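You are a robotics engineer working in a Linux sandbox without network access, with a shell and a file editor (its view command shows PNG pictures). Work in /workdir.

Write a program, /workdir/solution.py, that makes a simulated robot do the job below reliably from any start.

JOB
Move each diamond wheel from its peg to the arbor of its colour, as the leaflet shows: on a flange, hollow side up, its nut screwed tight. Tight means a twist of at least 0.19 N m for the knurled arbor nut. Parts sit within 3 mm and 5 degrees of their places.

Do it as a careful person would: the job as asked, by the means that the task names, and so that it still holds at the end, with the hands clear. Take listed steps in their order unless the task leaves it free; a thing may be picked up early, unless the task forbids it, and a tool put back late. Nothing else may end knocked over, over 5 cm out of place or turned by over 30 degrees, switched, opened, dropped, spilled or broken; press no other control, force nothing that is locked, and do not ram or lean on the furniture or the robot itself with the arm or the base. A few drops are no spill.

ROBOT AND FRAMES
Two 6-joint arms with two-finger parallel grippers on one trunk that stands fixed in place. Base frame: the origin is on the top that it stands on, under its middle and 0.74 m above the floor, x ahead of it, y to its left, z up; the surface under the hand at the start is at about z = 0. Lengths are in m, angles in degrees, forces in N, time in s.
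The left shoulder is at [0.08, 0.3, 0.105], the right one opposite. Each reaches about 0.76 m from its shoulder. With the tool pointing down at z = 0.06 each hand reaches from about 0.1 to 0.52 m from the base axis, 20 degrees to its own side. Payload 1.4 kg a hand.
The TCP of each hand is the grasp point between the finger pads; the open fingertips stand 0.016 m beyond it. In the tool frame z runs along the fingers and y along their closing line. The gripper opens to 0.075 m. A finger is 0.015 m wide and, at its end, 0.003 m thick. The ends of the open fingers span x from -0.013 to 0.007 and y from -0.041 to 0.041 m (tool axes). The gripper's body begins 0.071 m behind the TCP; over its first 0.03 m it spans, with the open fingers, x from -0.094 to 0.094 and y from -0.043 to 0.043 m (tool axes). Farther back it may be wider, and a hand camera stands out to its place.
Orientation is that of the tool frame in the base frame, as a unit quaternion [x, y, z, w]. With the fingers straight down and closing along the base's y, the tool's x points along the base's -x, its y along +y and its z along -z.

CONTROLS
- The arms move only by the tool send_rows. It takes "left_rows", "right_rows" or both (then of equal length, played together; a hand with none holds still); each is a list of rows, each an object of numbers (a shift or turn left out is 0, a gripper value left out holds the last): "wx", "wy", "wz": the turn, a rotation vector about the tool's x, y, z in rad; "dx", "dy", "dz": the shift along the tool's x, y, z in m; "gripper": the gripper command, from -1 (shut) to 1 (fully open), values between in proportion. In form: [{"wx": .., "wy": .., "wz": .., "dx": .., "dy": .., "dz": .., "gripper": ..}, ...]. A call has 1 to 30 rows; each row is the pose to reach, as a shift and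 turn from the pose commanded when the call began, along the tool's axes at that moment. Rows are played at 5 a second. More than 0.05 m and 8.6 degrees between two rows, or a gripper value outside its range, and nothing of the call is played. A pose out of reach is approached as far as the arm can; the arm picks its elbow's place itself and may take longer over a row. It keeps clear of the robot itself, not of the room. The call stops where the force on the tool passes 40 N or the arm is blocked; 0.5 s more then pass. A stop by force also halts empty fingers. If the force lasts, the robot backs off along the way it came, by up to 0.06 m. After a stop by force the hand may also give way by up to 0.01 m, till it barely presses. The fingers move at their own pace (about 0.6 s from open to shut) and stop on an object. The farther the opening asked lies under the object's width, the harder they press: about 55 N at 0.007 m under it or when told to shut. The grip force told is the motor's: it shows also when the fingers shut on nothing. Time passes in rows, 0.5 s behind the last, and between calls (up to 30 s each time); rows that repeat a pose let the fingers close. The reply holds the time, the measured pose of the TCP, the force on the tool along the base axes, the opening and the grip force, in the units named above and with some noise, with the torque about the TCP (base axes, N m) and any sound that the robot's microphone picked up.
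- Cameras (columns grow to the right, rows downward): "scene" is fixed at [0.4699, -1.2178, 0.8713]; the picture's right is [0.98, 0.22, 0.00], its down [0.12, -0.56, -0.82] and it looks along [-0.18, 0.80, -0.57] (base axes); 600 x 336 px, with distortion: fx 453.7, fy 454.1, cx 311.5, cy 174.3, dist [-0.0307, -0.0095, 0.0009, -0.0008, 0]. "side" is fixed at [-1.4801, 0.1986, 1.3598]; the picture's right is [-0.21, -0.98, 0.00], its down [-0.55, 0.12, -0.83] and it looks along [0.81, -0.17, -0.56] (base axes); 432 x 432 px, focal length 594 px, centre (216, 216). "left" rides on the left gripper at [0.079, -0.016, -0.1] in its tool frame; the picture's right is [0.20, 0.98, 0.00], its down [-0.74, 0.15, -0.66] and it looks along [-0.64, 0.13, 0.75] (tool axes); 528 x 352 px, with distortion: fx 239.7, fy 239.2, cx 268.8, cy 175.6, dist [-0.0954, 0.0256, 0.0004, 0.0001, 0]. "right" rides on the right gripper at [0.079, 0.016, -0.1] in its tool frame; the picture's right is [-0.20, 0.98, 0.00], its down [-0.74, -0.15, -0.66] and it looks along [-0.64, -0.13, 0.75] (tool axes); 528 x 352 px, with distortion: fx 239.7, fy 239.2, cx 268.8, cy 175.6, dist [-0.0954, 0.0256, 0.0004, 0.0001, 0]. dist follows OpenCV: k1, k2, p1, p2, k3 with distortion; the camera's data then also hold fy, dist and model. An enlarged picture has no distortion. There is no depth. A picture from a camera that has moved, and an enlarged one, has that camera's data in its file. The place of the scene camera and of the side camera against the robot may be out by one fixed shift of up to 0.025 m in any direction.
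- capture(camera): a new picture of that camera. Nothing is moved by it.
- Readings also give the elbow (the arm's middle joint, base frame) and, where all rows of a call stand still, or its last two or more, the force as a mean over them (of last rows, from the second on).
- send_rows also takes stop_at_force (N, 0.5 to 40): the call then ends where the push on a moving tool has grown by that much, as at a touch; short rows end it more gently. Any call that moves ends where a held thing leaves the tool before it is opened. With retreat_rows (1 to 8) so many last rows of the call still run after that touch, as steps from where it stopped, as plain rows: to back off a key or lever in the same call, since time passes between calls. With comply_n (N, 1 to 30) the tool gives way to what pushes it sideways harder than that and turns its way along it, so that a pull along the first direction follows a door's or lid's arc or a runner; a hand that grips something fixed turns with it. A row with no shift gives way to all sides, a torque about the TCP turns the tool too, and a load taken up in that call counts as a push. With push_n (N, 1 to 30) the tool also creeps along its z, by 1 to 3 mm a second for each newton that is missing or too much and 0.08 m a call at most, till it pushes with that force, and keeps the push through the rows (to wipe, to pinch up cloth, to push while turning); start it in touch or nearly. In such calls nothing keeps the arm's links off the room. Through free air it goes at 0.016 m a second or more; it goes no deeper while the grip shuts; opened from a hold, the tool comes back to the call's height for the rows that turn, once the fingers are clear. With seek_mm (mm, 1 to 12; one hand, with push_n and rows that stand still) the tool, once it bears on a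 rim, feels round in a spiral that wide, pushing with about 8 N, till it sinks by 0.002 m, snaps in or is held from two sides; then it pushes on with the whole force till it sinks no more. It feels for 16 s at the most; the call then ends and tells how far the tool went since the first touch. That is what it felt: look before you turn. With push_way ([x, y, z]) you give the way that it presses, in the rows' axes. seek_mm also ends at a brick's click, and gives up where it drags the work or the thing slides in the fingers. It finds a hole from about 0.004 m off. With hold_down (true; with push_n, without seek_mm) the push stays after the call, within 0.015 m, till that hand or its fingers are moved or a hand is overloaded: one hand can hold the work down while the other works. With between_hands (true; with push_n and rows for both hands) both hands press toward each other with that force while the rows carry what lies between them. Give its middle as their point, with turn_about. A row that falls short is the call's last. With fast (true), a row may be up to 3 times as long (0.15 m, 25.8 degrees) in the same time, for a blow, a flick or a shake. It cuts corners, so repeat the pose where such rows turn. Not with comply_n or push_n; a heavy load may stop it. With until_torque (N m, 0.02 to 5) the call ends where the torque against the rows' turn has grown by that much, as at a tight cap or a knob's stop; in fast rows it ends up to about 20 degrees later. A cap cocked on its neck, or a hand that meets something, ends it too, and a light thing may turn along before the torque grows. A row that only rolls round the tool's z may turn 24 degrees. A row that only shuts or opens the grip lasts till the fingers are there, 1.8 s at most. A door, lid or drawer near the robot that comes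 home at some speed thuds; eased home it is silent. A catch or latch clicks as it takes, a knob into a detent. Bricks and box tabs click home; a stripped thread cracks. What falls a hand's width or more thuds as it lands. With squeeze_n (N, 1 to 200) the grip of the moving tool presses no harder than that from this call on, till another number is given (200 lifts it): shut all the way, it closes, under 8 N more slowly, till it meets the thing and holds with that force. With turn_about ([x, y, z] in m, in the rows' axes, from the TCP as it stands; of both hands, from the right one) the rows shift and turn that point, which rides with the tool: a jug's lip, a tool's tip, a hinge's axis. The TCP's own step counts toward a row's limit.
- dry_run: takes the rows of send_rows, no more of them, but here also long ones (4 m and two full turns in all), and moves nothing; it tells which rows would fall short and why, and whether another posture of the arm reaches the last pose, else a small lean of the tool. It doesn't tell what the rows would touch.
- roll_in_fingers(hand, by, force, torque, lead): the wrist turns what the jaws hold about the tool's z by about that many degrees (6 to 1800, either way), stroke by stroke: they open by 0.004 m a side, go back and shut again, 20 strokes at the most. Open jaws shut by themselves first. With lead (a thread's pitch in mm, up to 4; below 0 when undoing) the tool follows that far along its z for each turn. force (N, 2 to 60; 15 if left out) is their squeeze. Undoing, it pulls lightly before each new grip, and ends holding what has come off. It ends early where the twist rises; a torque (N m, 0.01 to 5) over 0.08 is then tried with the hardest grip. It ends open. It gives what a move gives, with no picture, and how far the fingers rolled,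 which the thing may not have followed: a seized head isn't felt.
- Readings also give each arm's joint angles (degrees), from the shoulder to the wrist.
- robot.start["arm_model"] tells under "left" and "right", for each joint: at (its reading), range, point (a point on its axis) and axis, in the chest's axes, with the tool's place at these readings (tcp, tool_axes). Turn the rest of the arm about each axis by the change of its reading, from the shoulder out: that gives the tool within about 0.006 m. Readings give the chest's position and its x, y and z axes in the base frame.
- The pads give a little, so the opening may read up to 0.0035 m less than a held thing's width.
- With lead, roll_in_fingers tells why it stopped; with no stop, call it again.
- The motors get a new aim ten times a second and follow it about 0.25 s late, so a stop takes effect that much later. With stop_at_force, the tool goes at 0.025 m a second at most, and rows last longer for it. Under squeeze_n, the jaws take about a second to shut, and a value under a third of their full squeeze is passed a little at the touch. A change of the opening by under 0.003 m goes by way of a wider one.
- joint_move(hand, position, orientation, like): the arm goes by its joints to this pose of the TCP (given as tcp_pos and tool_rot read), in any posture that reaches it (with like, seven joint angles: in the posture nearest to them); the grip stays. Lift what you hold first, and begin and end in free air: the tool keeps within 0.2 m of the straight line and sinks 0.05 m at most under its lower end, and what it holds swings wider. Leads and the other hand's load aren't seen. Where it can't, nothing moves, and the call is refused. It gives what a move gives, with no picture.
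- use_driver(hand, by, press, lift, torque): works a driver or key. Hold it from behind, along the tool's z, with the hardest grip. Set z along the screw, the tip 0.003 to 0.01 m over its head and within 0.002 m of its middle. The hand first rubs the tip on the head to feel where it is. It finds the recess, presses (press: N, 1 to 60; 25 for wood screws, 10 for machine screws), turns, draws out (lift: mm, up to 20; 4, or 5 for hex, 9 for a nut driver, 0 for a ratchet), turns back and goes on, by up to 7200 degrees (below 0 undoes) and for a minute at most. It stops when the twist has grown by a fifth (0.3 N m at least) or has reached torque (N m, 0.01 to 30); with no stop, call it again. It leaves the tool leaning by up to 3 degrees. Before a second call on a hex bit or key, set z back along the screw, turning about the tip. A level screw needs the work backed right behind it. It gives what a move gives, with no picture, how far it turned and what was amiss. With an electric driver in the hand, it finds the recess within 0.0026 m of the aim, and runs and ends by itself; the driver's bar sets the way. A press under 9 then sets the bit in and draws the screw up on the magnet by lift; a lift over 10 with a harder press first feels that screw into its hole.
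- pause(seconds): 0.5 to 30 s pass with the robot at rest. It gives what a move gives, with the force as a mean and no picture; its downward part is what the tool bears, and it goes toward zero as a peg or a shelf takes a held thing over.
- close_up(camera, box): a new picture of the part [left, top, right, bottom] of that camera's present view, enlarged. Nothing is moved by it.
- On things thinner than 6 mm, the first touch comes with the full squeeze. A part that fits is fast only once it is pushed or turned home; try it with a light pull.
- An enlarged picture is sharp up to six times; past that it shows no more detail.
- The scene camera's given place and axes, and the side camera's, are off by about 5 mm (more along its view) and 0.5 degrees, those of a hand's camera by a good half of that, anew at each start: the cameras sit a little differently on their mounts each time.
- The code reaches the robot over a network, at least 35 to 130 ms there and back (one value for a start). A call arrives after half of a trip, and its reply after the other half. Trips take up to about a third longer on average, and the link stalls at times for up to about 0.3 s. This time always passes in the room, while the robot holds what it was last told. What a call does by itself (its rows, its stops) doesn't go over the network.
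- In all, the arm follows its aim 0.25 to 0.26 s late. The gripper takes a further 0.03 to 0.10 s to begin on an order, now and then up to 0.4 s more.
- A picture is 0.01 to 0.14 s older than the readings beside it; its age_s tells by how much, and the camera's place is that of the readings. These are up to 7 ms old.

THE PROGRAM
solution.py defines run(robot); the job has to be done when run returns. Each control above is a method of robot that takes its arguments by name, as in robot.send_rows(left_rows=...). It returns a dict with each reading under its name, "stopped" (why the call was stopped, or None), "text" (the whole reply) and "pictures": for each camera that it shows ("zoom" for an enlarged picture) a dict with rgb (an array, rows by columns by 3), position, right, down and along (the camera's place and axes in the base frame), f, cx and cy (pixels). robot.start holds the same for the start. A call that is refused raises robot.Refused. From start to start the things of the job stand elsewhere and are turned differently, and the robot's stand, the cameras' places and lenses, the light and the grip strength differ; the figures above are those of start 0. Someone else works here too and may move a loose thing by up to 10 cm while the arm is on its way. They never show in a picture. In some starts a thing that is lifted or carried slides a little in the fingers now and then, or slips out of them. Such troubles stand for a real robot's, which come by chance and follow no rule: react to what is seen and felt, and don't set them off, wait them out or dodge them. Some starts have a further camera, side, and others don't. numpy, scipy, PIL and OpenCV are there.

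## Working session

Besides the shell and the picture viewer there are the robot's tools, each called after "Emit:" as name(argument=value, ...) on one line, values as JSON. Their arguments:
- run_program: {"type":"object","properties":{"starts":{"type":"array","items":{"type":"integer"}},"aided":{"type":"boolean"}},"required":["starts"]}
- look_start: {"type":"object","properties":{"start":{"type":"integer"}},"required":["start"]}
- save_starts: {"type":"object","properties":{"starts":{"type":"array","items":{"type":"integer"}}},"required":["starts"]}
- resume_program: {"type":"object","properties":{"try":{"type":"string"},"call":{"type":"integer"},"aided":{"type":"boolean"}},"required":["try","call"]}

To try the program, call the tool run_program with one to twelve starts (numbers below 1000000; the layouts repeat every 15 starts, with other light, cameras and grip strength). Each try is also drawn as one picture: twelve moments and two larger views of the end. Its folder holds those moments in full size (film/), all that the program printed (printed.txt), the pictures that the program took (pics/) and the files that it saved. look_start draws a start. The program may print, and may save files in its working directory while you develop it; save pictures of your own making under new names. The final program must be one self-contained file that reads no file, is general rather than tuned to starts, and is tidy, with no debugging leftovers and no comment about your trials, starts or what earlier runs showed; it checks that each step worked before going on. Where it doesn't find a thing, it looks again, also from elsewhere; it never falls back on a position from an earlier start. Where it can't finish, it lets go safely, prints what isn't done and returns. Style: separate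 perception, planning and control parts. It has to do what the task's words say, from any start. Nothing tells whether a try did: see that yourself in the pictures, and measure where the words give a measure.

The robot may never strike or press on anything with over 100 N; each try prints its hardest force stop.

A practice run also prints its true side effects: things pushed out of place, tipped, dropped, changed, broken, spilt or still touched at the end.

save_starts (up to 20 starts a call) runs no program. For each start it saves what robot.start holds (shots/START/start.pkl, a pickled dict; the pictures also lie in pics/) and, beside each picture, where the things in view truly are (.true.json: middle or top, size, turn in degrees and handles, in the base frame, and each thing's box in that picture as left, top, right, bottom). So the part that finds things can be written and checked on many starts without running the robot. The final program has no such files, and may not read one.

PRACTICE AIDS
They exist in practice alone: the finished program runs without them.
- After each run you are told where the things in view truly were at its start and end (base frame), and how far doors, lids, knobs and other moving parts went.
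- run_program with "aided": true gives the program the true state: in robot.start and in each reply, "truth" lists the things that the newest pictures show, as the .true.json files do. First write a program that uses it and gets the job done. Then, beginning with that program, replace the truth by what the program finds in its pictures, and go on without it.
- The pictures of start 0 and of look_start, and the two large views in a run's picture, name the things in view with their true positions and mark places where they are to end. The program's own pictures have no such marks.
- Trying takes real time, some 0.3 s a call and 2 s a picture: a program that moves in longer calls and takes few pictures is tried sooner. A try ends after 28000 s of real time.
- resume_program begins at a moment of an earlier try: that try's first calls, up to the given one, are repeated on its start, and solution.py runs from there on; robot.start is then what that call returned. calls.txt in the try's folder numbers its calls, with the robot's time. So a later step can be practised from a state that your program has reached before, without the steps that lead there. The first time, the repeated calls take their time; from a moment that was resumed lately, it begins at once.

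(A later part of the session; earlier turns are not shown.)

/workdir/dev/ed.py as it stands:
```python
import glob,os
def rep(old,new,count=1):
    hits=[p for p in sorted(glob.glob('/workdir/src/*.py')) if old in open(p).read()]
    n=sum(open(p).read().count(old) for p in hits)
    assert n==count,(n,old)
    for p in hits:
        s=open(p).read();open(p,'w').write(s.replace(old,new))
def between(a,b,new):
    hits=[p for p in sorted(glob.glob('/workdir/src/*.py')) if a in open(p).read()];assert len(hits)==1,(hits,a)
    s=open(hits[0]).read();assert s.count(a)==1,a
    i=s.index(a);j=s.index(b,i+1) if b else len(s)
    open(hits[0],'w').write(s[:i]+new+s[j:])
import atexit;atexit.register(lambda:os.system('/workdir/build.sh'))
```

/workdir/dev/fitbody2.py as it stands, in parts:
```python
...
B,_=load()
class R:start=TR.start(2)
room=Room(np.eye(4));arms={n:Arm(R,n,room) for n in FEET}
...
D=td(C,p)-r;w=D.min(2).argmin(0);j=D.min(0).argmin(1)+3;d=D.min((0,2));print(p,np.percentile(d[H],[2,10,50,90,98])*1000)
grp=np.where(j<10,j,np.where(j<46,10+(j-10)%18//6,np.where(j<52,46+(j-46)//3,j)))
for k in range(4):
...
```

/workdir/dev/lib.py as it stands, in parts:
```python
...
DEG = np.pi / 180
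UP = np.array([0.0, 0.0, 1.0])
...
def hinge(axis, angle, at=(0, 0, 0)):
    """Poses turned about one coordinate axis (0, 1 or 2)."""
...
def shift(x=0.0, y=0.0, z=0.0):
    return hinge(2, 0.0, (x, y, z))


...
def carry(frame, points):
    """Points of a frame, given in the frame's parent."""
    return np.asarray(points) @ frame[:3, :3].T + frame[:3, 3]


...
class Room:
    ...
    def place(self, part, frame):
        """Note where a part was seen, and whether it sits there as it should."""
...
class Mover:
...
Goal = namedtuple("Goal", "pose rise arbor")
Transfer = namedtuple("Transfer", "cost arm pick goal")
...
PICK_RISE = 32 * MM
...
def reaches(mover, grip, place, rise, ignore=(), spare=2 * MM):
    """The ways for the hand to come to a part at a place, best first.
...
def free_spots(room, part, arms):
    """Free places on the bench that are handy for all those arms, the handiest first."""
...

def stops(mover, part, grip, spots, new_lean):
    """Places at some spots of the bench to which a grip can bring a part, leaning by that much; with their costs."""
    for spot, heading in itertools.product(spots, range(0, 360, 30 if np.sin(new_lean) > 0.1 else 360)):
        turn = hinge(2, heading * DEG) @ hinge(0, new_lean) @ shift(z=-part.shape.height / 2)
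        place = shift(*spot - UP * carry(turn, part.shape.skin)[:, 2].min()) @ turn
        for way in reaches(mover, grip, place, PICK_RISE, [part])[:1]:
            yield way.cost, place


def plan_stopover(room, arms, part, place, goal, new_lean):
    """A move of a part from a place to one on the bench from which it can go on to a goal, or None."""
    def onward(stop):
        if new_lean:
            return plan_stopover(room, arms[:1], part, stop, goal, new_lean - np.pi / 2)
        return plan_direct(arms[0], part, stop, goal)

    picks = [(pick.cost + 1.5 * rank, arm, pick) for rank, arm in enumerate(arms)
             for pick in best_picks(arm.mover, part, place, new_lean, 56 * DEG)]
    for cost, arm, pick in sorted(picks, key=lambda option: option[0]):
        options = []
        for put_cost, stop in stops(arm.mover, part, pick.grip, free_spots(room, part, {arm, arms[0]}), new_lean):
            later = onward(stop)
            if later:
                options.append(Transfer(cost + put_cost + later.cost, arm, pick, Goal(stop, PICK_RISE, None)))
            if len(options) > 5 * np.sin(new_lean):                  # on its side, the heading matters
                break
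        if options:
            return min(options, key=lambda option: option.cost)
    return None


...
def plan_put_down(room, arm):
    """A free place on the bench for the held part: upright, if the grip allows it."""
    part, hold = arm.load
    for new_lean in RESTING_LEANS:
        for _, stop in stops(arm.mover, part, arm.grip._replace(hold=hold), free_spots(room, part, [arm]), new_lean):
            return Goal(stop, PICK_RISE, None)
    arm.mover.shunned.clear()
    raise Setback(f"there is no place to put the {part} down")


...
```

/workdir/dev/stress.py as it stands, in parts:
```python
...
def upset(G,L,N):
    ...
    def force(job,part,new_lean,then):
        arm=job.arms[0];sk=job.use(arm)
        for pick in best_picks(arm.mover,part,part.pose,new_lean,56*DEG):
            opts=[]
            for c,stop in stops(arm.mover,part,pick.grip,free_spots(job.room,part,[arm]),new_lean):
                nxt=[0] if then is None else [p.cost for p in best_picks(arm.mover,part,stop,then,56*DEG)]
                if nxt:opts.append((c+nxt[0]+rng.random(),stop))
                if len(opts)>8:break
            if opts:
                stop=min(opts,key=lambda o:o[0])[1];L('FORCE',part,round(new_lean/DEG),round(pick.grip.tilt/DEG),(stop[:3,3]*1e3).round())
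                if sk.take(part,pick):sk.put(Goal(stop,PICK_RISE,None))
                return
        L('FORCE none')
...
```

```bash
cd /workdir/dev; cat > e7.py <<'E'
from ed import *
between('def stops(','def plan_stopover','''def stops(mover, part, grip, spots, new_lean):
    """How a grip can leave a part at some spots of the bench, leaning by that much: cost, goal and resting place.

    One that was upside down is let go just short of its side, and tips over by itself.
    """
    def lying(spot, heading, angle):
        turn = hinge(2, heading * DEG) @ hinge(0, angle) @ shift(z=-part.shape.height / 2)
        return shift(*spot - UP * carry(turn, part.shape.skin)[:, 2].min()) @ turn

    on_side = np.sin(new_lean) > 0.1
    short = 10 * DEG * (on_side and abs(grip.tilt) > 110 * DEG)
    for spot, heading in itertools.product(spots, range(0, 360, 30 if on_side else 360)):
        goal = Goal(lying(spot, heading, new_lean + short), PICK_RISE, None)
        for way in reaches(mover, grip, goal.pose, goal.rise, [part])[:1]:
            yield way.cost, goal, lying(spot, heading, new_lean)


''')
rep('''        for put_cost, stop in stops(arm.mover, part, pick.grip, free_spots(room, part, {arm, arms[0]}), new_lean):
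            later = onward(stop)
            if later:
                options.append(Transfer(cost + put_cost + later.cost, arm, pick, Goal(stop, PICK_RISE, None)))
''','''        for put_cost, stop, resting in stops(arm.mover, part, pick.grip, free_spots(room, part, {arm, arms[0]}), new_lean):
            later = onward(resting)
            if later:
                options.append(Transfer(cost + put_cost + later.cost, arm, pick, stop))
''')
rep('''        for _, stop in stops(arm.mover, part, arm.grip._replace(hold=hold), free_spots(room, part, [arm]), new_lean):
            return Goal(stop, PICK_RISE, None)
''','''        for _, stop, _ in stops(arm.mover, part, arm.grip._replace(hold=hold), free_spots(room, part, [arm]), new_lean):
            return stop
''')
E
python e7.py; sed -i 's/for c,stop in stops/for c,goal,stop in stops/; s/rng.random(),stop))/rng.random(),goal.pose))/' stress.py; cat t4.py; cat dryload.py oracle.py | head -60; sed -i 's/np.where(j<52,46+(j-46)\/\/3,j)/np.where(j<55,46+(j-46)\/\/3,j)/; s/class R:start=TR.start(2)/class R:start=TR.start(2);pause=staticmethod(lambda **k:R.start)/' fitbody2.py; python fitbody2.py
```

```text
import sys,time;sys.path.insert(0,'/workdir/dev')
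from lib import *
import truth as TR
from show import true_room
from multiprocessing import Pool
class R:
    def pause(s,**k):return s.start
def one(a):
    kind,tilt,seed=a;rng=np.random.default_rng(seed);N=seed%15
    r=R();r.start=TR.start(N);room=true_room(N);job=Job(r,room)
    a,b=job.arms
    for x,y in((a,b),(b,a)):x.mover.other_arm=y.mover.balls(y.mover.rest_posture(),y.mover.hand_balls(FULL_OPENING))
    for k in list(SHAPES)[:list(SHAPES).index(kind)]:
        for i in range(3):
            part,arbor=job.choices(k)[0];room.place(part,arbor_goal(part,arbor).pose)
    ch=job.choices(kind);part,arbor=ch[rng.integers(len(ch))];at=part.at.copy()
    while True:
        u=rng.random();spot=(at*u+arbor.at*(1-u)+rng.normal(0,.04,3))*(1,1,0)
        turn=hinge(2,rng.uniform(0,7))@hinge(0,tilt*DEG)@shift(z=-part.shape.height/2)
        for z in(0,.0085,.0125):
            P=shift(*spot+UP*(z-carry(turn,part.shape.skin)[:,2].min()))@turn
            ok=room.distance(carry(P,part.shape.skin),[part]).min()>0
            if ok:break
        if ok:break
    room.place(part,P);out=f'{kind}{tilt} L{N} {np.round(spot[:2],2)} r{length(spot-a.model.foot[:3,3]):.2f}';T=time.time()
    for i in range(4):
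        tr=plan_transfer(room,job.arms,part,arbor)
        if tr is None:out+=' NONE';break
        out+=f' | {tr.arm.name[0]} {tr.cost:.1f} t{round(tr.pick.grip.tilt/DEG)}'
        if tr.goal.arbor:break
        room.place(part,tr.goal.pose)
    return out+f' {time.time()-T:.0f}s'
if __name__=='__main__':
    for o in Pool(2).imap(one,[(k,t,s) for k,t in eval(sys.argv[1]) for s in range(int(sys.argv[2]))]):print(o,flush=True)
from lib import *
import pickle,re,glob
np.set_printoptions(suppress=True,linewidth=200,precision=3)
def load():
    B=[];cn=Counter()
    for f in sorted(glob.glob('../runs/017_*/dry.pkl')):
        out,other,name,op=pickle.load(open(f,'rb'))
        for qs,t in out:
            m=re.search(r"\(row (\d+): ([^;]*);",t)
            k=int(m[1])-1 if m else len(qs);cn[(m[2] if m else t[:30],k>4)]+=1
            if k>4 and m and 'body' in m[2]:B.append((name,op,1,(qs[k]+qs[k-1])/2,qs[k]-qs[k-1]))
            elif k>4 and not t.startswith('REF'):B.append((name,op,0,qs[k-1],qs[k-1]-qs[k-2]))
    return B,cn
if __name__=='__main__':
    B,cn=load();print(cn)
    import truth as TR
    class R:start=TR.start(2)
    room=Room(np.eye(4));arms={n:Arm(R,n,room) for n in FEET}
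    for a in arms.values():a.model.values[:]=0
    res={}
    for name,op,hit,q,dq in B:
        m=arms[name].mover;c,r=m.balls(q,m.hand_balls(op));d=room.trunk_distance(c)-r;j=3+d[3:-1].argmin()
        res.setdefault(('pole' if abs(c[j,1])<.13 else 'foot',j if j<10 or j>45 else 10+(j-10)%18,hit),[]).append((d[j],d[-1]))
    for k in sorted(res):
        v=np.array(res[k])
        if len(v)>15:print(k,len(v),np.percentile(v[:,0],[2,25,50,75,98])*1000//1,'cam',v[:,1].min()*1000//1)
from lib import *
import pickle
p,S,LN,SG,*_=pickle.load(open('/workdir/dev/body.pkl','rb'))
def td(P):
    x,y,z=P[...,0],P[...,1],P[...,2]
    out=[corner_distance(np.stack([abs(x-p[0])-p[1],abs(y)-p[2],z-p[3]],-1)),
         corner_distance(np.stack([abs((x-p[4])*np.cos(p[5])+(z-.06)*np.sin(p[5]))-p[6],abs(y)-p[7]],-1))-p[14]]
    for s in(-1,1):
        f=np.stack([abs(x-.06),abs(y-s*.3),z],-1);out+=[corner_distance(f-p[8:11]),corner_distance(f-p[11:14])]
    return np.array(out)
def oracle(name,q,op,full=False):
    Lk=np.stack([FEET[name]@l for l in link_poses(q)],-3)[...,LN,:,:];sg=1 if name=='right' else -1
    v=(S[:,:3]+(SG*(op-.075)/2)[:,None]*(0,1,0))*(1,sg,1)
    D=td(((Lk[...,:3,:3]@v[...,None])[...,0]+Lk[...,:3,3])*(1,sg,1))-S[:,3]
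    return D if full else D.min((0,-1))
[-0.0029  0.0507  0.0526  0.0152 -0.1991  0.0145  0.0012  0.0734  0.0321  0.043   0.1097  0.0523] [-13.9218  -7.571    0.7207   8.919   15.0251]
0 10 249 [-12.  -1.   1.   3.   7.]
0 11 154 [-3.  0.  1.  2.  8.]
0 12 264 [-6. -2. -1.  1. 13.]
0 46 61 [-12. -10.  -6.   2.  11.]
0 47 33 [-33. -18. -11.  -1.   7.]
0 59 49 [-25. -16. -10.  -7.   0.]
1 9 188 [-16.  -6.   0.   2.   8.]
1 10 159 [ 2.  4.  5.  8. 14.]
1 12 336 [-2.  2.  4.  7. 17.]
1 46 462 [-9. -4.  0.  6. 17.]
1 47 120 [-13.  -4.   2.  10.  20.]
1 48 62 [-11.  -5.  -3.   1.   6.]
1 59 450 [-12.  -8.  -7.  -4.   4.]
2 10 1126 [-12.  -2.   1.   3.   9.]
2 11 369 [-4.  0.  1.  2.  7.]
2 12 894 [-6. -2.  0.  1.  8.]
2 46 161 [-14.  -6.  -1.   5.  14.]
2 59 150 [-25. -16. -11.  -9.   4.]
3 10 43 [-6.  0.  5. 10. 22.]
3 12 390 [-1.  6.  8. 11. 17.]
3 46 89 [-18.  -5.  -2.   0.  16.]
3 47 62 [-7. -1.  6. 12. 21.]
3 48 93 [-8. -1.  3.  7. 12.]
3 59 705 [-15.  -7.  -2.   3.  17.]
```

```bash
cd /workdir && wc -l src/*.py && cat solution.py && ls runs | tail -3 && cat build.sh && cat dev/ed.py
```

```text
   102 src/10_geometry.py
    47 src/15_kinematics.py
   182 src/20_shapes.py
   165 src/30_pictures.py
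   207 src/35_search.py
    80 src/40_calibration.py
   221 src/45_eyes.py
   139 src/50_room.py
   152 src/55_motion.py
   181 src/60_grips.py
   178 src/70_arm.py
   414 src/80_job.py
  2068 total
import sys;sys.path.insert(0,"/workdir/dev")
from wrap import run
019_start1029
019_start1031
019_start1032
#!/bin/sh
cd /workdir; cat src/*.py > dev/lib.py
import glob,os
def rep(old,new,count=1):
    hits=[p for p in sorted(glob.glob('/workdir/src/*.py')) if old in open(p).read()]
    n=sum(open(p).read().count(old) for p in hits)
    assert n==count,(n,old)
    for p in hits:
        s=open(p).read();open(p,'w').write(s.replace(old,new))
def between(a,b,new):
    hits=[p for p in sorted(glob.glob('/workdir/src/*.py')) if a in open(p).read()];assert len(hits)==1,(hits,a)
    s=open(hits[0]).read();assert s.count(a)==1,a
    i=s.index(a);j=s.index(b,i+1) if b else len(s)
    open(hits[0],'w').write(s[:i]+new+s[j:])
import atexit;atexit.register(lambda:os.system('/workdir/build.sh'))
```

```bash
cd /workdir && cat src/50_room.py src/45_eyes.py
```

```text
# ------------------------------------------------------------------ planning: the room

# Boxes (middle, half size): the arbor plate, the feed rack, and the neighbouring workplace.
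BLOCKS = np.array([[(0, 0, 0), (0.2, 0.055, 0.012)], [(0, PEG_ROW, 0), (0.2, 0.04, 0.008)],
                   [(0.44, 0.03, 0), (0.06, 0.06, 0.027)], [(0.9, 0.1, 0), (0.4, 0.17, 0.095)],
                   [(0.9, 0.36, 0), (0.39, 0.14, 0.28)]])
# Rods (end, end, radius) in the robot's left half: the pole on its base, and an arm's foot and column.
TRUNK = [((0, 0, 0), (0, 0, 0.022), 0.05), ((0.018, 0, 0.06), (-0.2, 0, 0.6), 0.02),
         ((0.06, 0.227, 0.028), (0.06, 0.373, 0.028), 0.044), ((0.06, 0.3, 0.08), (0.06, 0.3, 0.11), 0.058)]


def rod_distance(points, a, b, radius):
    along = np.clip((points - a) @ (b - a) / ((b - a) @ (b - a)), 0, 1)
    return length(points - a - along[..., None] * (b - a)) - radius


def trunk_distance(points):
    """How far points of the robot's frame are from its trunk."""
    mirrored = np.where((False, True, False), abs(points), points)
    return np.min([rod_distance(mirrored, np.array(a), np.array(b), radius) for a, b, radius in TRUNK], 0)


class Room:
    """What is known of the fixtures, the parts and all else that is in the way."""

    def __init__(self, stand):
        self.stand = stand           # the pose of the robot's base frame
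        self.arbors = [Body("arbor", ARBOR, shift(i * PITCH)) for i in (-1, 0, 1)]
        self.pegs = [Body("peg", PEG, shift(i * PITCH, PEG_ROW)) for i in (-1, 0, 1)]
        self.fixtures = self.arbors + self.pegs + [Body("plate", PLATES, shift())]
        self.leaflet = Body("leaflet", LEAFLET, shift(y=0.33))
        self.parts, self.missing = [], []
        self.missed = []             # where parts were looked for in vain: kind and middle
        self.cameras = {}            # the fixed ones: pose and covariance

    def bodies(self):
        return self.fixtures + self.parts

    def marks(self):
        """The things whose places are sure enough to find a camera by."""
        return self.fixtures + [part for part in self.parts if part.seat and part.kind != "nut"]

    def all_of(self, kind):
        return [part for part in self.parts if part.kind == kind]

    def on(self, arbor, kind):
        return next((part for part in self.all_of(kind) if part.seat is arbor), None)

    def post_in(self, part):
        """The arbor or peg that goes through a part's bore."""
        return next((post for post in self.arbors + self.pegs if length((part.at - post.at)[:2]) < 5 * MM), None)

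    def place(self, part, frame):
        """Note where a part was seen, and whether it sits there as it should."""
        part.pose, part.held, part.seat = frame, False, None
        if part in self.missing:
            self.missing.remove(part)
            self.parts.append(part)
        post, level = self.post_in(part), lean(frame) < 4 * DEG
        above = part.at[2] - (PEG_SEAT if post in self.pegs else SEATS[part.kind])
        if post and level and -2.5 * MM < above < (8 if part.kind == "nut" else 2.5) * MM:
            if post in self.pegs or (part.colour in (None, post.colour) and not self.on(post, part.kind)):
                part.seat = post
        part.cov = (THREADED if part.kind == "nut" else SEATED) if part.seat else LOOSE if level else ASKEW

    def lose(self, part):
        part.held, part.seat = False, None
        self.parts.remove(part)
        self.missing.append(part)
        self.missed.append((part.kind, part.middle))

    def seats_near(self, part):
        """Poses of a missing part on the free arbors and pegs near where it was last."""
        height = THREAD_TOP if part.kind == "nut" else SEATS[part.kind]
        seats = [shift(z=height) @ arbor.pose for arbor in self.arbors if not self.on(arbor, part.kind)]
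        seats += [shift(z=PEG_SEAT) @ peg.pose for peg in self.pegs if not self.on(peg, "wheel")]
        return [seat for seat in seats if part.pose is not None and length((seat[:3, 3] - part.at)[:2]) < 0.1]

    def distance(self, points, ignore=()):
        """How far points are from the nearest thing that stands on the bench."""
        best = np.minimum(WALL_Y - points[..., 1], trunk_distance(local(self.stand, points)))
        for middle, half in BLOCKS:
            best = np.minimum(best, corner_distance(abs(points - middle) - half))
        if self.leaflet not in ignore:
            inside = local(self.leaflet.pose, points)
            beyond = np.concatenate([abs(inside) - LEAFLET_SIZE, local(LEAFLET_FACE, inside)[..., 2:]], -1)
            best = np.minimum(best, beyond.max(-1) - 3 * MM)
        low = points[..., 2] < 0.15
        nearest, points = best[low], points[low]
        for body in self.arbors + self.pegs + self.parts:
            near = (abs(points[:, :2] - body.at[:2]) < 0.1).all(1)
            if near.any() and not body.held and body not in ignore:
                nearest[near] = np.minimum(nearest[near], body.shape.distance(local(body.pose, points[near])))
        best[low] = nearest
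        return best

    def settle(self, part, frames, eye):
        """Poses of a part, each slid along its line of sight to the lowest place where it can rest."""
        frames = np.array(frames)
        skins = part.shape.skin @ np.swapaxes(frames[:, :3, :3], 1, 2) + frames[:, None, :3, 3]
        rays = eye - skins.mean(1)
        lifts = np.r_[0:14, 14:72:4][:, None] * MM
        slides = (lifts - skins[..., 2].min(1))[..., None] * rays / rays[:, 2:]
        overlap = np.maximum(-self.distance(skins + slides[:, :, None], [part, self.leaflet]), 0).max(-1)
        core = (skins.mean(1) + slides)[:, :, None] + circle(5) * 0.7 * part.shape.radius
        hidden = self.covered(core.reshape(-1, 3), eye, [part]).reshape(core.shape[:3]).sum(-1) > 3
        frames[:, :3, 3] += slides[np.argmin(overlap + 0.1 * lifts + 10 * MM * hidden, 0), range(len(frames))]
        return frames

    def footing(self, part, middle, eye):
        """Where an upright part stands, on the bench, the plate or the rack, if its middle shows at a point."""
        half = part.shape.height / 2
        feet = [eye + (middle - eye) * (eye[2] - half - z) / (eye[2] - middle[2]) - UP * half for z in (*BLOCKS[:2, 1, 2], 0)]
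        return next((foot for foot, (at, size) in zip(feet, BLOCKS[:2]) if (abs(foot - at) < size)[:2].all()), feet[-1])

    def covered(self, points, eye, ignore=()):
        """Which points a fixture or a part hides from the eye."""
        return np.any([body.shape.hides(local(body.pose, points), local(body.pose, eye), 3 * MM)
                       for body in self.bodies() if body not in ignore], 0)

    def in_sight(self, points, eye, ignore=()):
        """Which points no known thing hides from the eye."""
        steps = np.linspace(0.02, 0.6, 20)[:, None, None]
        rays = points + np.minimum(steps, length(eye - points)[:, None]) * unit(eye - points)
        return (self.distance(rays, self.bodies()) > 0).all(0) & ~self.covered(points, eye, ignore)

    def could_show(self, part, middles, eye):
        """At which points a missing part could be what shows: on the free bench or, once it has been handled, on things."""
        tops = middles + UP * part.shape.height / 2
        if part.pose is None:
            free = (self.distance(tops, self.fixtures) > 2 * MM) & self.in_sight(tops, eye, self.fixtures)
        else:
            free = self.in_sight(tops, eye, self.bodies())
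        for body in self.arbors + self.pegs + self.parts:
            axis = carry(body.pose, np.linspace(0, UP * body.shape.height, 5))
            aside = length(np.cross(axis[:, None] - eye, unit(middles - eye)))
            free &= aside[2] > 0.025 if str(body) == str(part) else aside.min(0) > 8 * MM
        return free

# ---------------------------------------------------------------- perception: looking

Match = namedtuple("Match", "likeness pose")
MET, SURE, PLAIN = 0.48, 0.63, 0.77  # likeness: enough for an expected thing, for a new one, and beyond doubt
LOOSE = spread((0.3 * DEG, 0.3 * DEG, 0), (8 * MM, 8 * MM, 0.3 * MM))
SEATED = spread((0.3 * DEG, 0.3 * DEG, 0), (0.8 * MM, 0.8 * MM, 0.3 * MM))
THREADED = spread((DEG, DEG, 0), (0.5 * MM, 0.5 * MM, 3 * MM))
ASKEW = spread(8 * DEG, 5 * MM)


def is_seen(fit, body, least=0.42):
    return fit.count[body] >= 20 and fit.support[body] >= least


def zoom_box(view, points):
    """A part of a view, of the same proportions, that holds points of the camera's frame."""
    pixels = np.clip(view.project(points), 0, view.size)
    low, high = pixels.min(0), pixels.max(0)
    size = view.size * np.clip(((high - low) / view.size).max(), 1 / 5, 0.7)
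    corner = np.clip((low + high - size) / 2, 0, view.size - size)
    return np.r_[corner, corner + size].astype(int).tolist()


def ball_round(centre, radius):
    return centre + radius * np.vstack([np.roll(circle(8), k, 1) for k in range(3)])


def well_shown(camera, points):
    """Which points a hand's camera sees steeply enough, and clear of its gripper."""
    seen = local(camera, points)
    x, y, z = seen.T
    return (abs(x) < 0.9 * z) & (y > -0.6 * z) & (y < -0.1 * z) & (length(seen) < 2.2 * camera[2, 3])


class Eyes:
    """Takes pictures, and keeps the room and the arms' calibrations true to them."""

    def __init__(self, robot, room, arms):
        self.robot, self.room, self.arms = robot, room, arms

    def enlarge(self, name, shot, points):
        """The shot with an enlargement round some points of the room."""
        whole = shot.views[0]
        box = zoom_box(whole, local(shot.camera, points))
        view = View(self.robot.close_up(camera=name, box=box)["pictures"]["zoom"], whole.balance)
        for blocker in whole.blockers:
            view.block(blocker)
        return shot._replace(views=[whole, view])

    def capture(self, name, camera, cov):
        view = View(self.robot.capture(camera=name)["pictures"][name])
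        for arm in self.arms:
            centres, radii = arm.balls()
            for centre, radius in list(zip(centres, radii))[:6 if arm.name == name else None]:
                view.block(local(camera, ball_round(centre, radius)))
        return Shot([view], camera, cov)

    def look(self, arm, focus=None):
        """A shot from a hand, with its camera set right by the fixtures and seated parts in it."""
        shot = self.capture(arm.name, *arm.model.expect(arm.reading, arm.sense))
        for hull in gripper_hulls(arm.opening):
            shot.views[0].block(local(arm.model.lens(), hull))
        if focus is not None:
            shot = self.enlarge(arm.name, shot, focus)
        arm.model.latest = np.eye(4)
        arm.track_load()
        bodies, marks = self.room.bodies(), self.room.marks()
        doubt = np.sqrt(np.trace(shot.cov[3:, 3:]) + 0.2 ** 2 * np.trace(shot.cov[:3, :3]))
        unsure = doubt > 5 * MM
        camera = align_by_paint(shot.views[0], shot.camera, shot.cov, bodies) if unsure and not arm.load else shot.camera
        for reach in (np.clip(3 * doubt, 3 * MM, 7 * MM), 10 * MM):
            fit = fit_scene(shot.views, camera, 4 * shot.cov, bodies, reach, marks)
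            seen = [body for body in marks if is_seen(fit, body)]
            if sum(body.colour is not None for body in seen) > unsure:
                fit = fit_scene(shot.views, fit.camera, 4 * shot.cov, bodies, 1.5 * MM, seen)
                arm.model.learn(arm.reading, arm.sense, fit.evidence)
                arm.track_load()
                return Shot(shot.views, fit.camera, fit.camera_cov)
        return shot

    def study_fingers(self, arm):
        """Learn from the fingertips' outlines how the camera sits on the gripper."""
        whole = View(self.robot.capture(camera=arm.name)["pictures"][arm.name])
        shot = Shot([whole], *arm.model.expect(None, None))
        shot = self.enlarge(arm.name, shot, ball_round(0 * UP, arm.opening / 2 + 0.02))
        fingers = Body("fingers", finger_shape(arm.opening), shift())
        fit = fit_scene(shot.views, shot.camera, shot.cov + spread(0, MM), [fingers], 6 * MM)
        if is_seen(fit, fingers, 0.65):
            arm.model.learn(None, None, fit.evidence)
        return is_seen(fit, fingers, 0.65)

    def best_fit(self, shot, part, guesses, cov, reach=4 * MM):
        """The likeness (0 to 1) and pose of the best fit of one part, from guesses at its pose."""
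        trial = Body(part.kind, part.shape, None, part.colour, cov)
        trial.held = part.held
        others = [body for body in self.room.bodies() if body is not part]
        best = Match(0, part.pose)
        for trial.pose in guesses:
            fit = fit_scene(shot.views, shot.camera, spread(0, 0), others + [trial], reach, [trial])
            support = fit.support[trial] * min(fit.count[trial] / 40, 1)
            likeness = np.sqrt(support * outline_share(shot, part, fit.poses[trial], others))
            if likeness > best.likeness + 0.03:
                best = Match(likeness, fit.poses[trial])
            if likeness > PLAIN:
                break
        return best

    def measure(self, arm, part):
        """Look closely at a part where it is believed to lie. Tells whether it is there."""
        shot = self.look(arm, ball_round(part.middle, part.shape.radius + 0.022))
        sway = np.sqrt(np.diag(shot.cov[3:, 3:] + 0.15 ** 2 * shot.cov[:3, :3]))
        guesses = [part.pose] + slide_match(shot, part, [part.pose], 20 * MM)
        match = self.best_fit(shot, part, guesses, part.cov + spread(0, sway))
        if match.likeness < (MET if part.seat else PLAIN):
            fresh = self.identify(shot, part, part.middle)
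            match = fresh if fresh.likeness > max(SURE, match.likeness + 0.08) else match
        if match.likeness >= MET:
            self.room.place(part, match.pose)
        else:
            self.room.lose(part)
        self.review(shot, part)
        return match.likeness >= MET

    def review(self, shot, measured=None):
        """Miss the loose parts that a hand's camera should show plainly, and does not."""
        shot, eye = shot._replace(views=shot.views[:1]), shot.camera[:3, 3]
        for part in [part for part in self.room.parts if not (part.seat or part.held or part is measured)]:
            rim = part.middle + circle(8) * 0.025
            if well_shown(shot.camera, rim).all() and self.room.in_sight(rim, eye, [part]).all():
                guesses = [part.pose] + slide_match(shot, part, [part.pose], 10 * MM)
                if self.best_fit(shot, part, guesses, part.cov).likeness < 0.8 * MET:
                    self.room.lose(part)

    def measure_load(self, arm, focus=()):
        """See how the held part sits in the fingers. Tells whether it was seen."""
        part, hold = arm.load
        arm.track_load()
        shot = self.look(arm, np.vstack([ball_round(part.middle, part.shape.radius + 0.012), *focus]))
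        tool = shot.camera @ inverse(arm.model.lens())
        axes = np.kron(np.eye(2), tool[:3, :3])
        cov = axes @ spread(np.array((1.5, 3, 1.5)) * DEG, np.array((5, 1.5, 5)) * MM) @ axes.T
        match = self.best_fit(shot, part, [tool @ hold], cov, 5 * MM)
        if match.likeness < PLAIN:
            slips = [hinge(1, turn * DEG, (x * MM, 0, z * MM)) for turn in (0, 15, -15)
                     for x, z in ((0, 6), (7, 2), (-7, 2), (0, -4), (0, 12))]
            slipped = self.best_fit(shot, part, [tool @ slip @ hold for slip in slips], cov, 5 * MM)
            match = slipped if slipped.likeness > match.likeness + 0.12 else match
        if match.likeness >= MET:
            part.pose, arm.load = match.pose, (part, inverse(tool) @ match.pose)
        return match.likeness >= MET

    def identify(self, shot, part, spot):
        """The match of a part that shows at a spot: upright on the bench or, once it has been handled, anyhow."""
        eye, half = shot.camera[:3, 3], part.shape.height / 2
        foot = self.room.footing(part, spot, eye)
        level = self.best_fit(shot, part, slide_match(shot, part, [shift(*foot)], 30 * MM), spread(0, (5 * MM, 5 * MM, 0)))
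        if level.likeness > PLAIN or part.pose is None:
            return level
        frames = [shift(*spot) @ turn @ shift(z=-half) for turn in [shift()] + resting_turns(part)]
        frames = slide_match(shot, part, self.room.settle(part, frames, eye), 20 * MM)[:5]
        along = np.r_[0, 0, 0, unit(spot - eye)] * 4.9 * MM
        for _ in range(2):
            askew = self.best_fit(shot, part, self.room.settle(part, frames, eye), ASKEW - np.outer(along, along))
            frames = [askew.pose]
        if part.kind == "flange" and unit(local(askew.pose, eye))[2] < 0.45:         # edge on, it is like any corner
            if askew.likeness < PLAIN or self.room.distance(carry(askew.pose, FLANGE.skin), [part]).min() < 0.02:
                return level
        return askew if askew.likeness > level.likeness + 0.08 else level

    def overlook(self, name):
        """Look for the missing parts in enlarged quarters of a fixed camera's view of the bench."""
        room = self.room
        shot = self.capture(name, *room.cameras[name])
        for xs, ys in itertools.product(((-0.5, 0), (-0.05, 0.45)), ((-0.3, 0.05), (0, 0.38))):
            if room.missing:
                shot = self.enlarge(name, shot, list(itertools.product(xs, ys, (0, 0.05))))
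                fit = fit_scene(shot.views, shot.camera, 4 * shot.cov, room.bodies(), 4 * MM, room.marks())
                self.search(name, shot._replace(camera=fit.camera))

    def search(self, name, shot):
        """Look for the missing parts in a shot: on the arbors and pegs, then wherever one may show."""
        room, spots, eye = self.room, {}, shot.camera[:3, 3]
        if name != "side" and any(part.pose is not None for part in room.missing):
            leaflet = find_leaflet([shot], room.leaflet.pose, (0.03, 0.04, 12 * DEG))
            room.leaflet.pose = room.leaflet.pose if leaflet is None else leaflet
        for part in list(room.missing):
            match = self.find_seated(shot, part)
            if str(part) not in spots:
                likely = np.reshape(likely_spots(shot, part), (-1, 3))
                spots[str(part)] = list(likely[room.could_show(part, likely, eye)][:4])
            while match.likeness < SURE and spots[str(part)]:
                spot = spots[str(part)].pop(0)
                if room.could_show(part, spot[None], eye)[0]:
                    match = self.examine(name, shot, part, spot)
            if match.likeness >= SURE:
                room.place(part, match.pose)

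    def find_seated(self, shot, part):
        """The match of a missing part on an arbor or peg: square on it or, failing that, cocked."""
        seats = self.room.seats_near(part)
        square = self.best_fit(shot, part, seats, THREADED if part.kind == "nut" else SEATED)
        if square.likeness > PLAIN:
            return square
        cocked = [nudge(seat, np.r_[axis * 12 * DEG, 3 * MM * UP]) for seat in seats for axis in circle(6)
                  if length((seat[:3, 3] - part.at)[:2]) < 0.02]
        askew = self.best_fit(shot, part, cocked, spread(5 * DEG, 2 * MM))
        return askew if askew.likeness > square.likeness + 0.08 else square

    def examine(self, name, shot, part, spot):
        """The match at a spot, less where the part could not be or has been missed before."""
        shot = self.enlarge(name, shot, ball_round(spot, part.shape.radius + 0.025))
        likeness, frame = self.identify(shot, part, spot)
        if likeness < MET:
            return Match(0, frame)
        middle = carry(frame, UP * part.shape.height / 2)
        likeness *= self.room.distance(carry(frame, part.shape.skin), [self.room.leaflet]).min() > -6 * MM
        if part.kind == "nut":
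            likeness *= 1.3 - 0.55 * brightness(shot, middle + 0.75 * (carry(frame, part.shape.skin) - middle))
        misses = sum(kind == part.kind and length(middle - place) < 0.015 for kind, place in self.room.missed)
        return Match(likeness - 0.04 * np.clip(misses - 1, 0, 3), frame)
```

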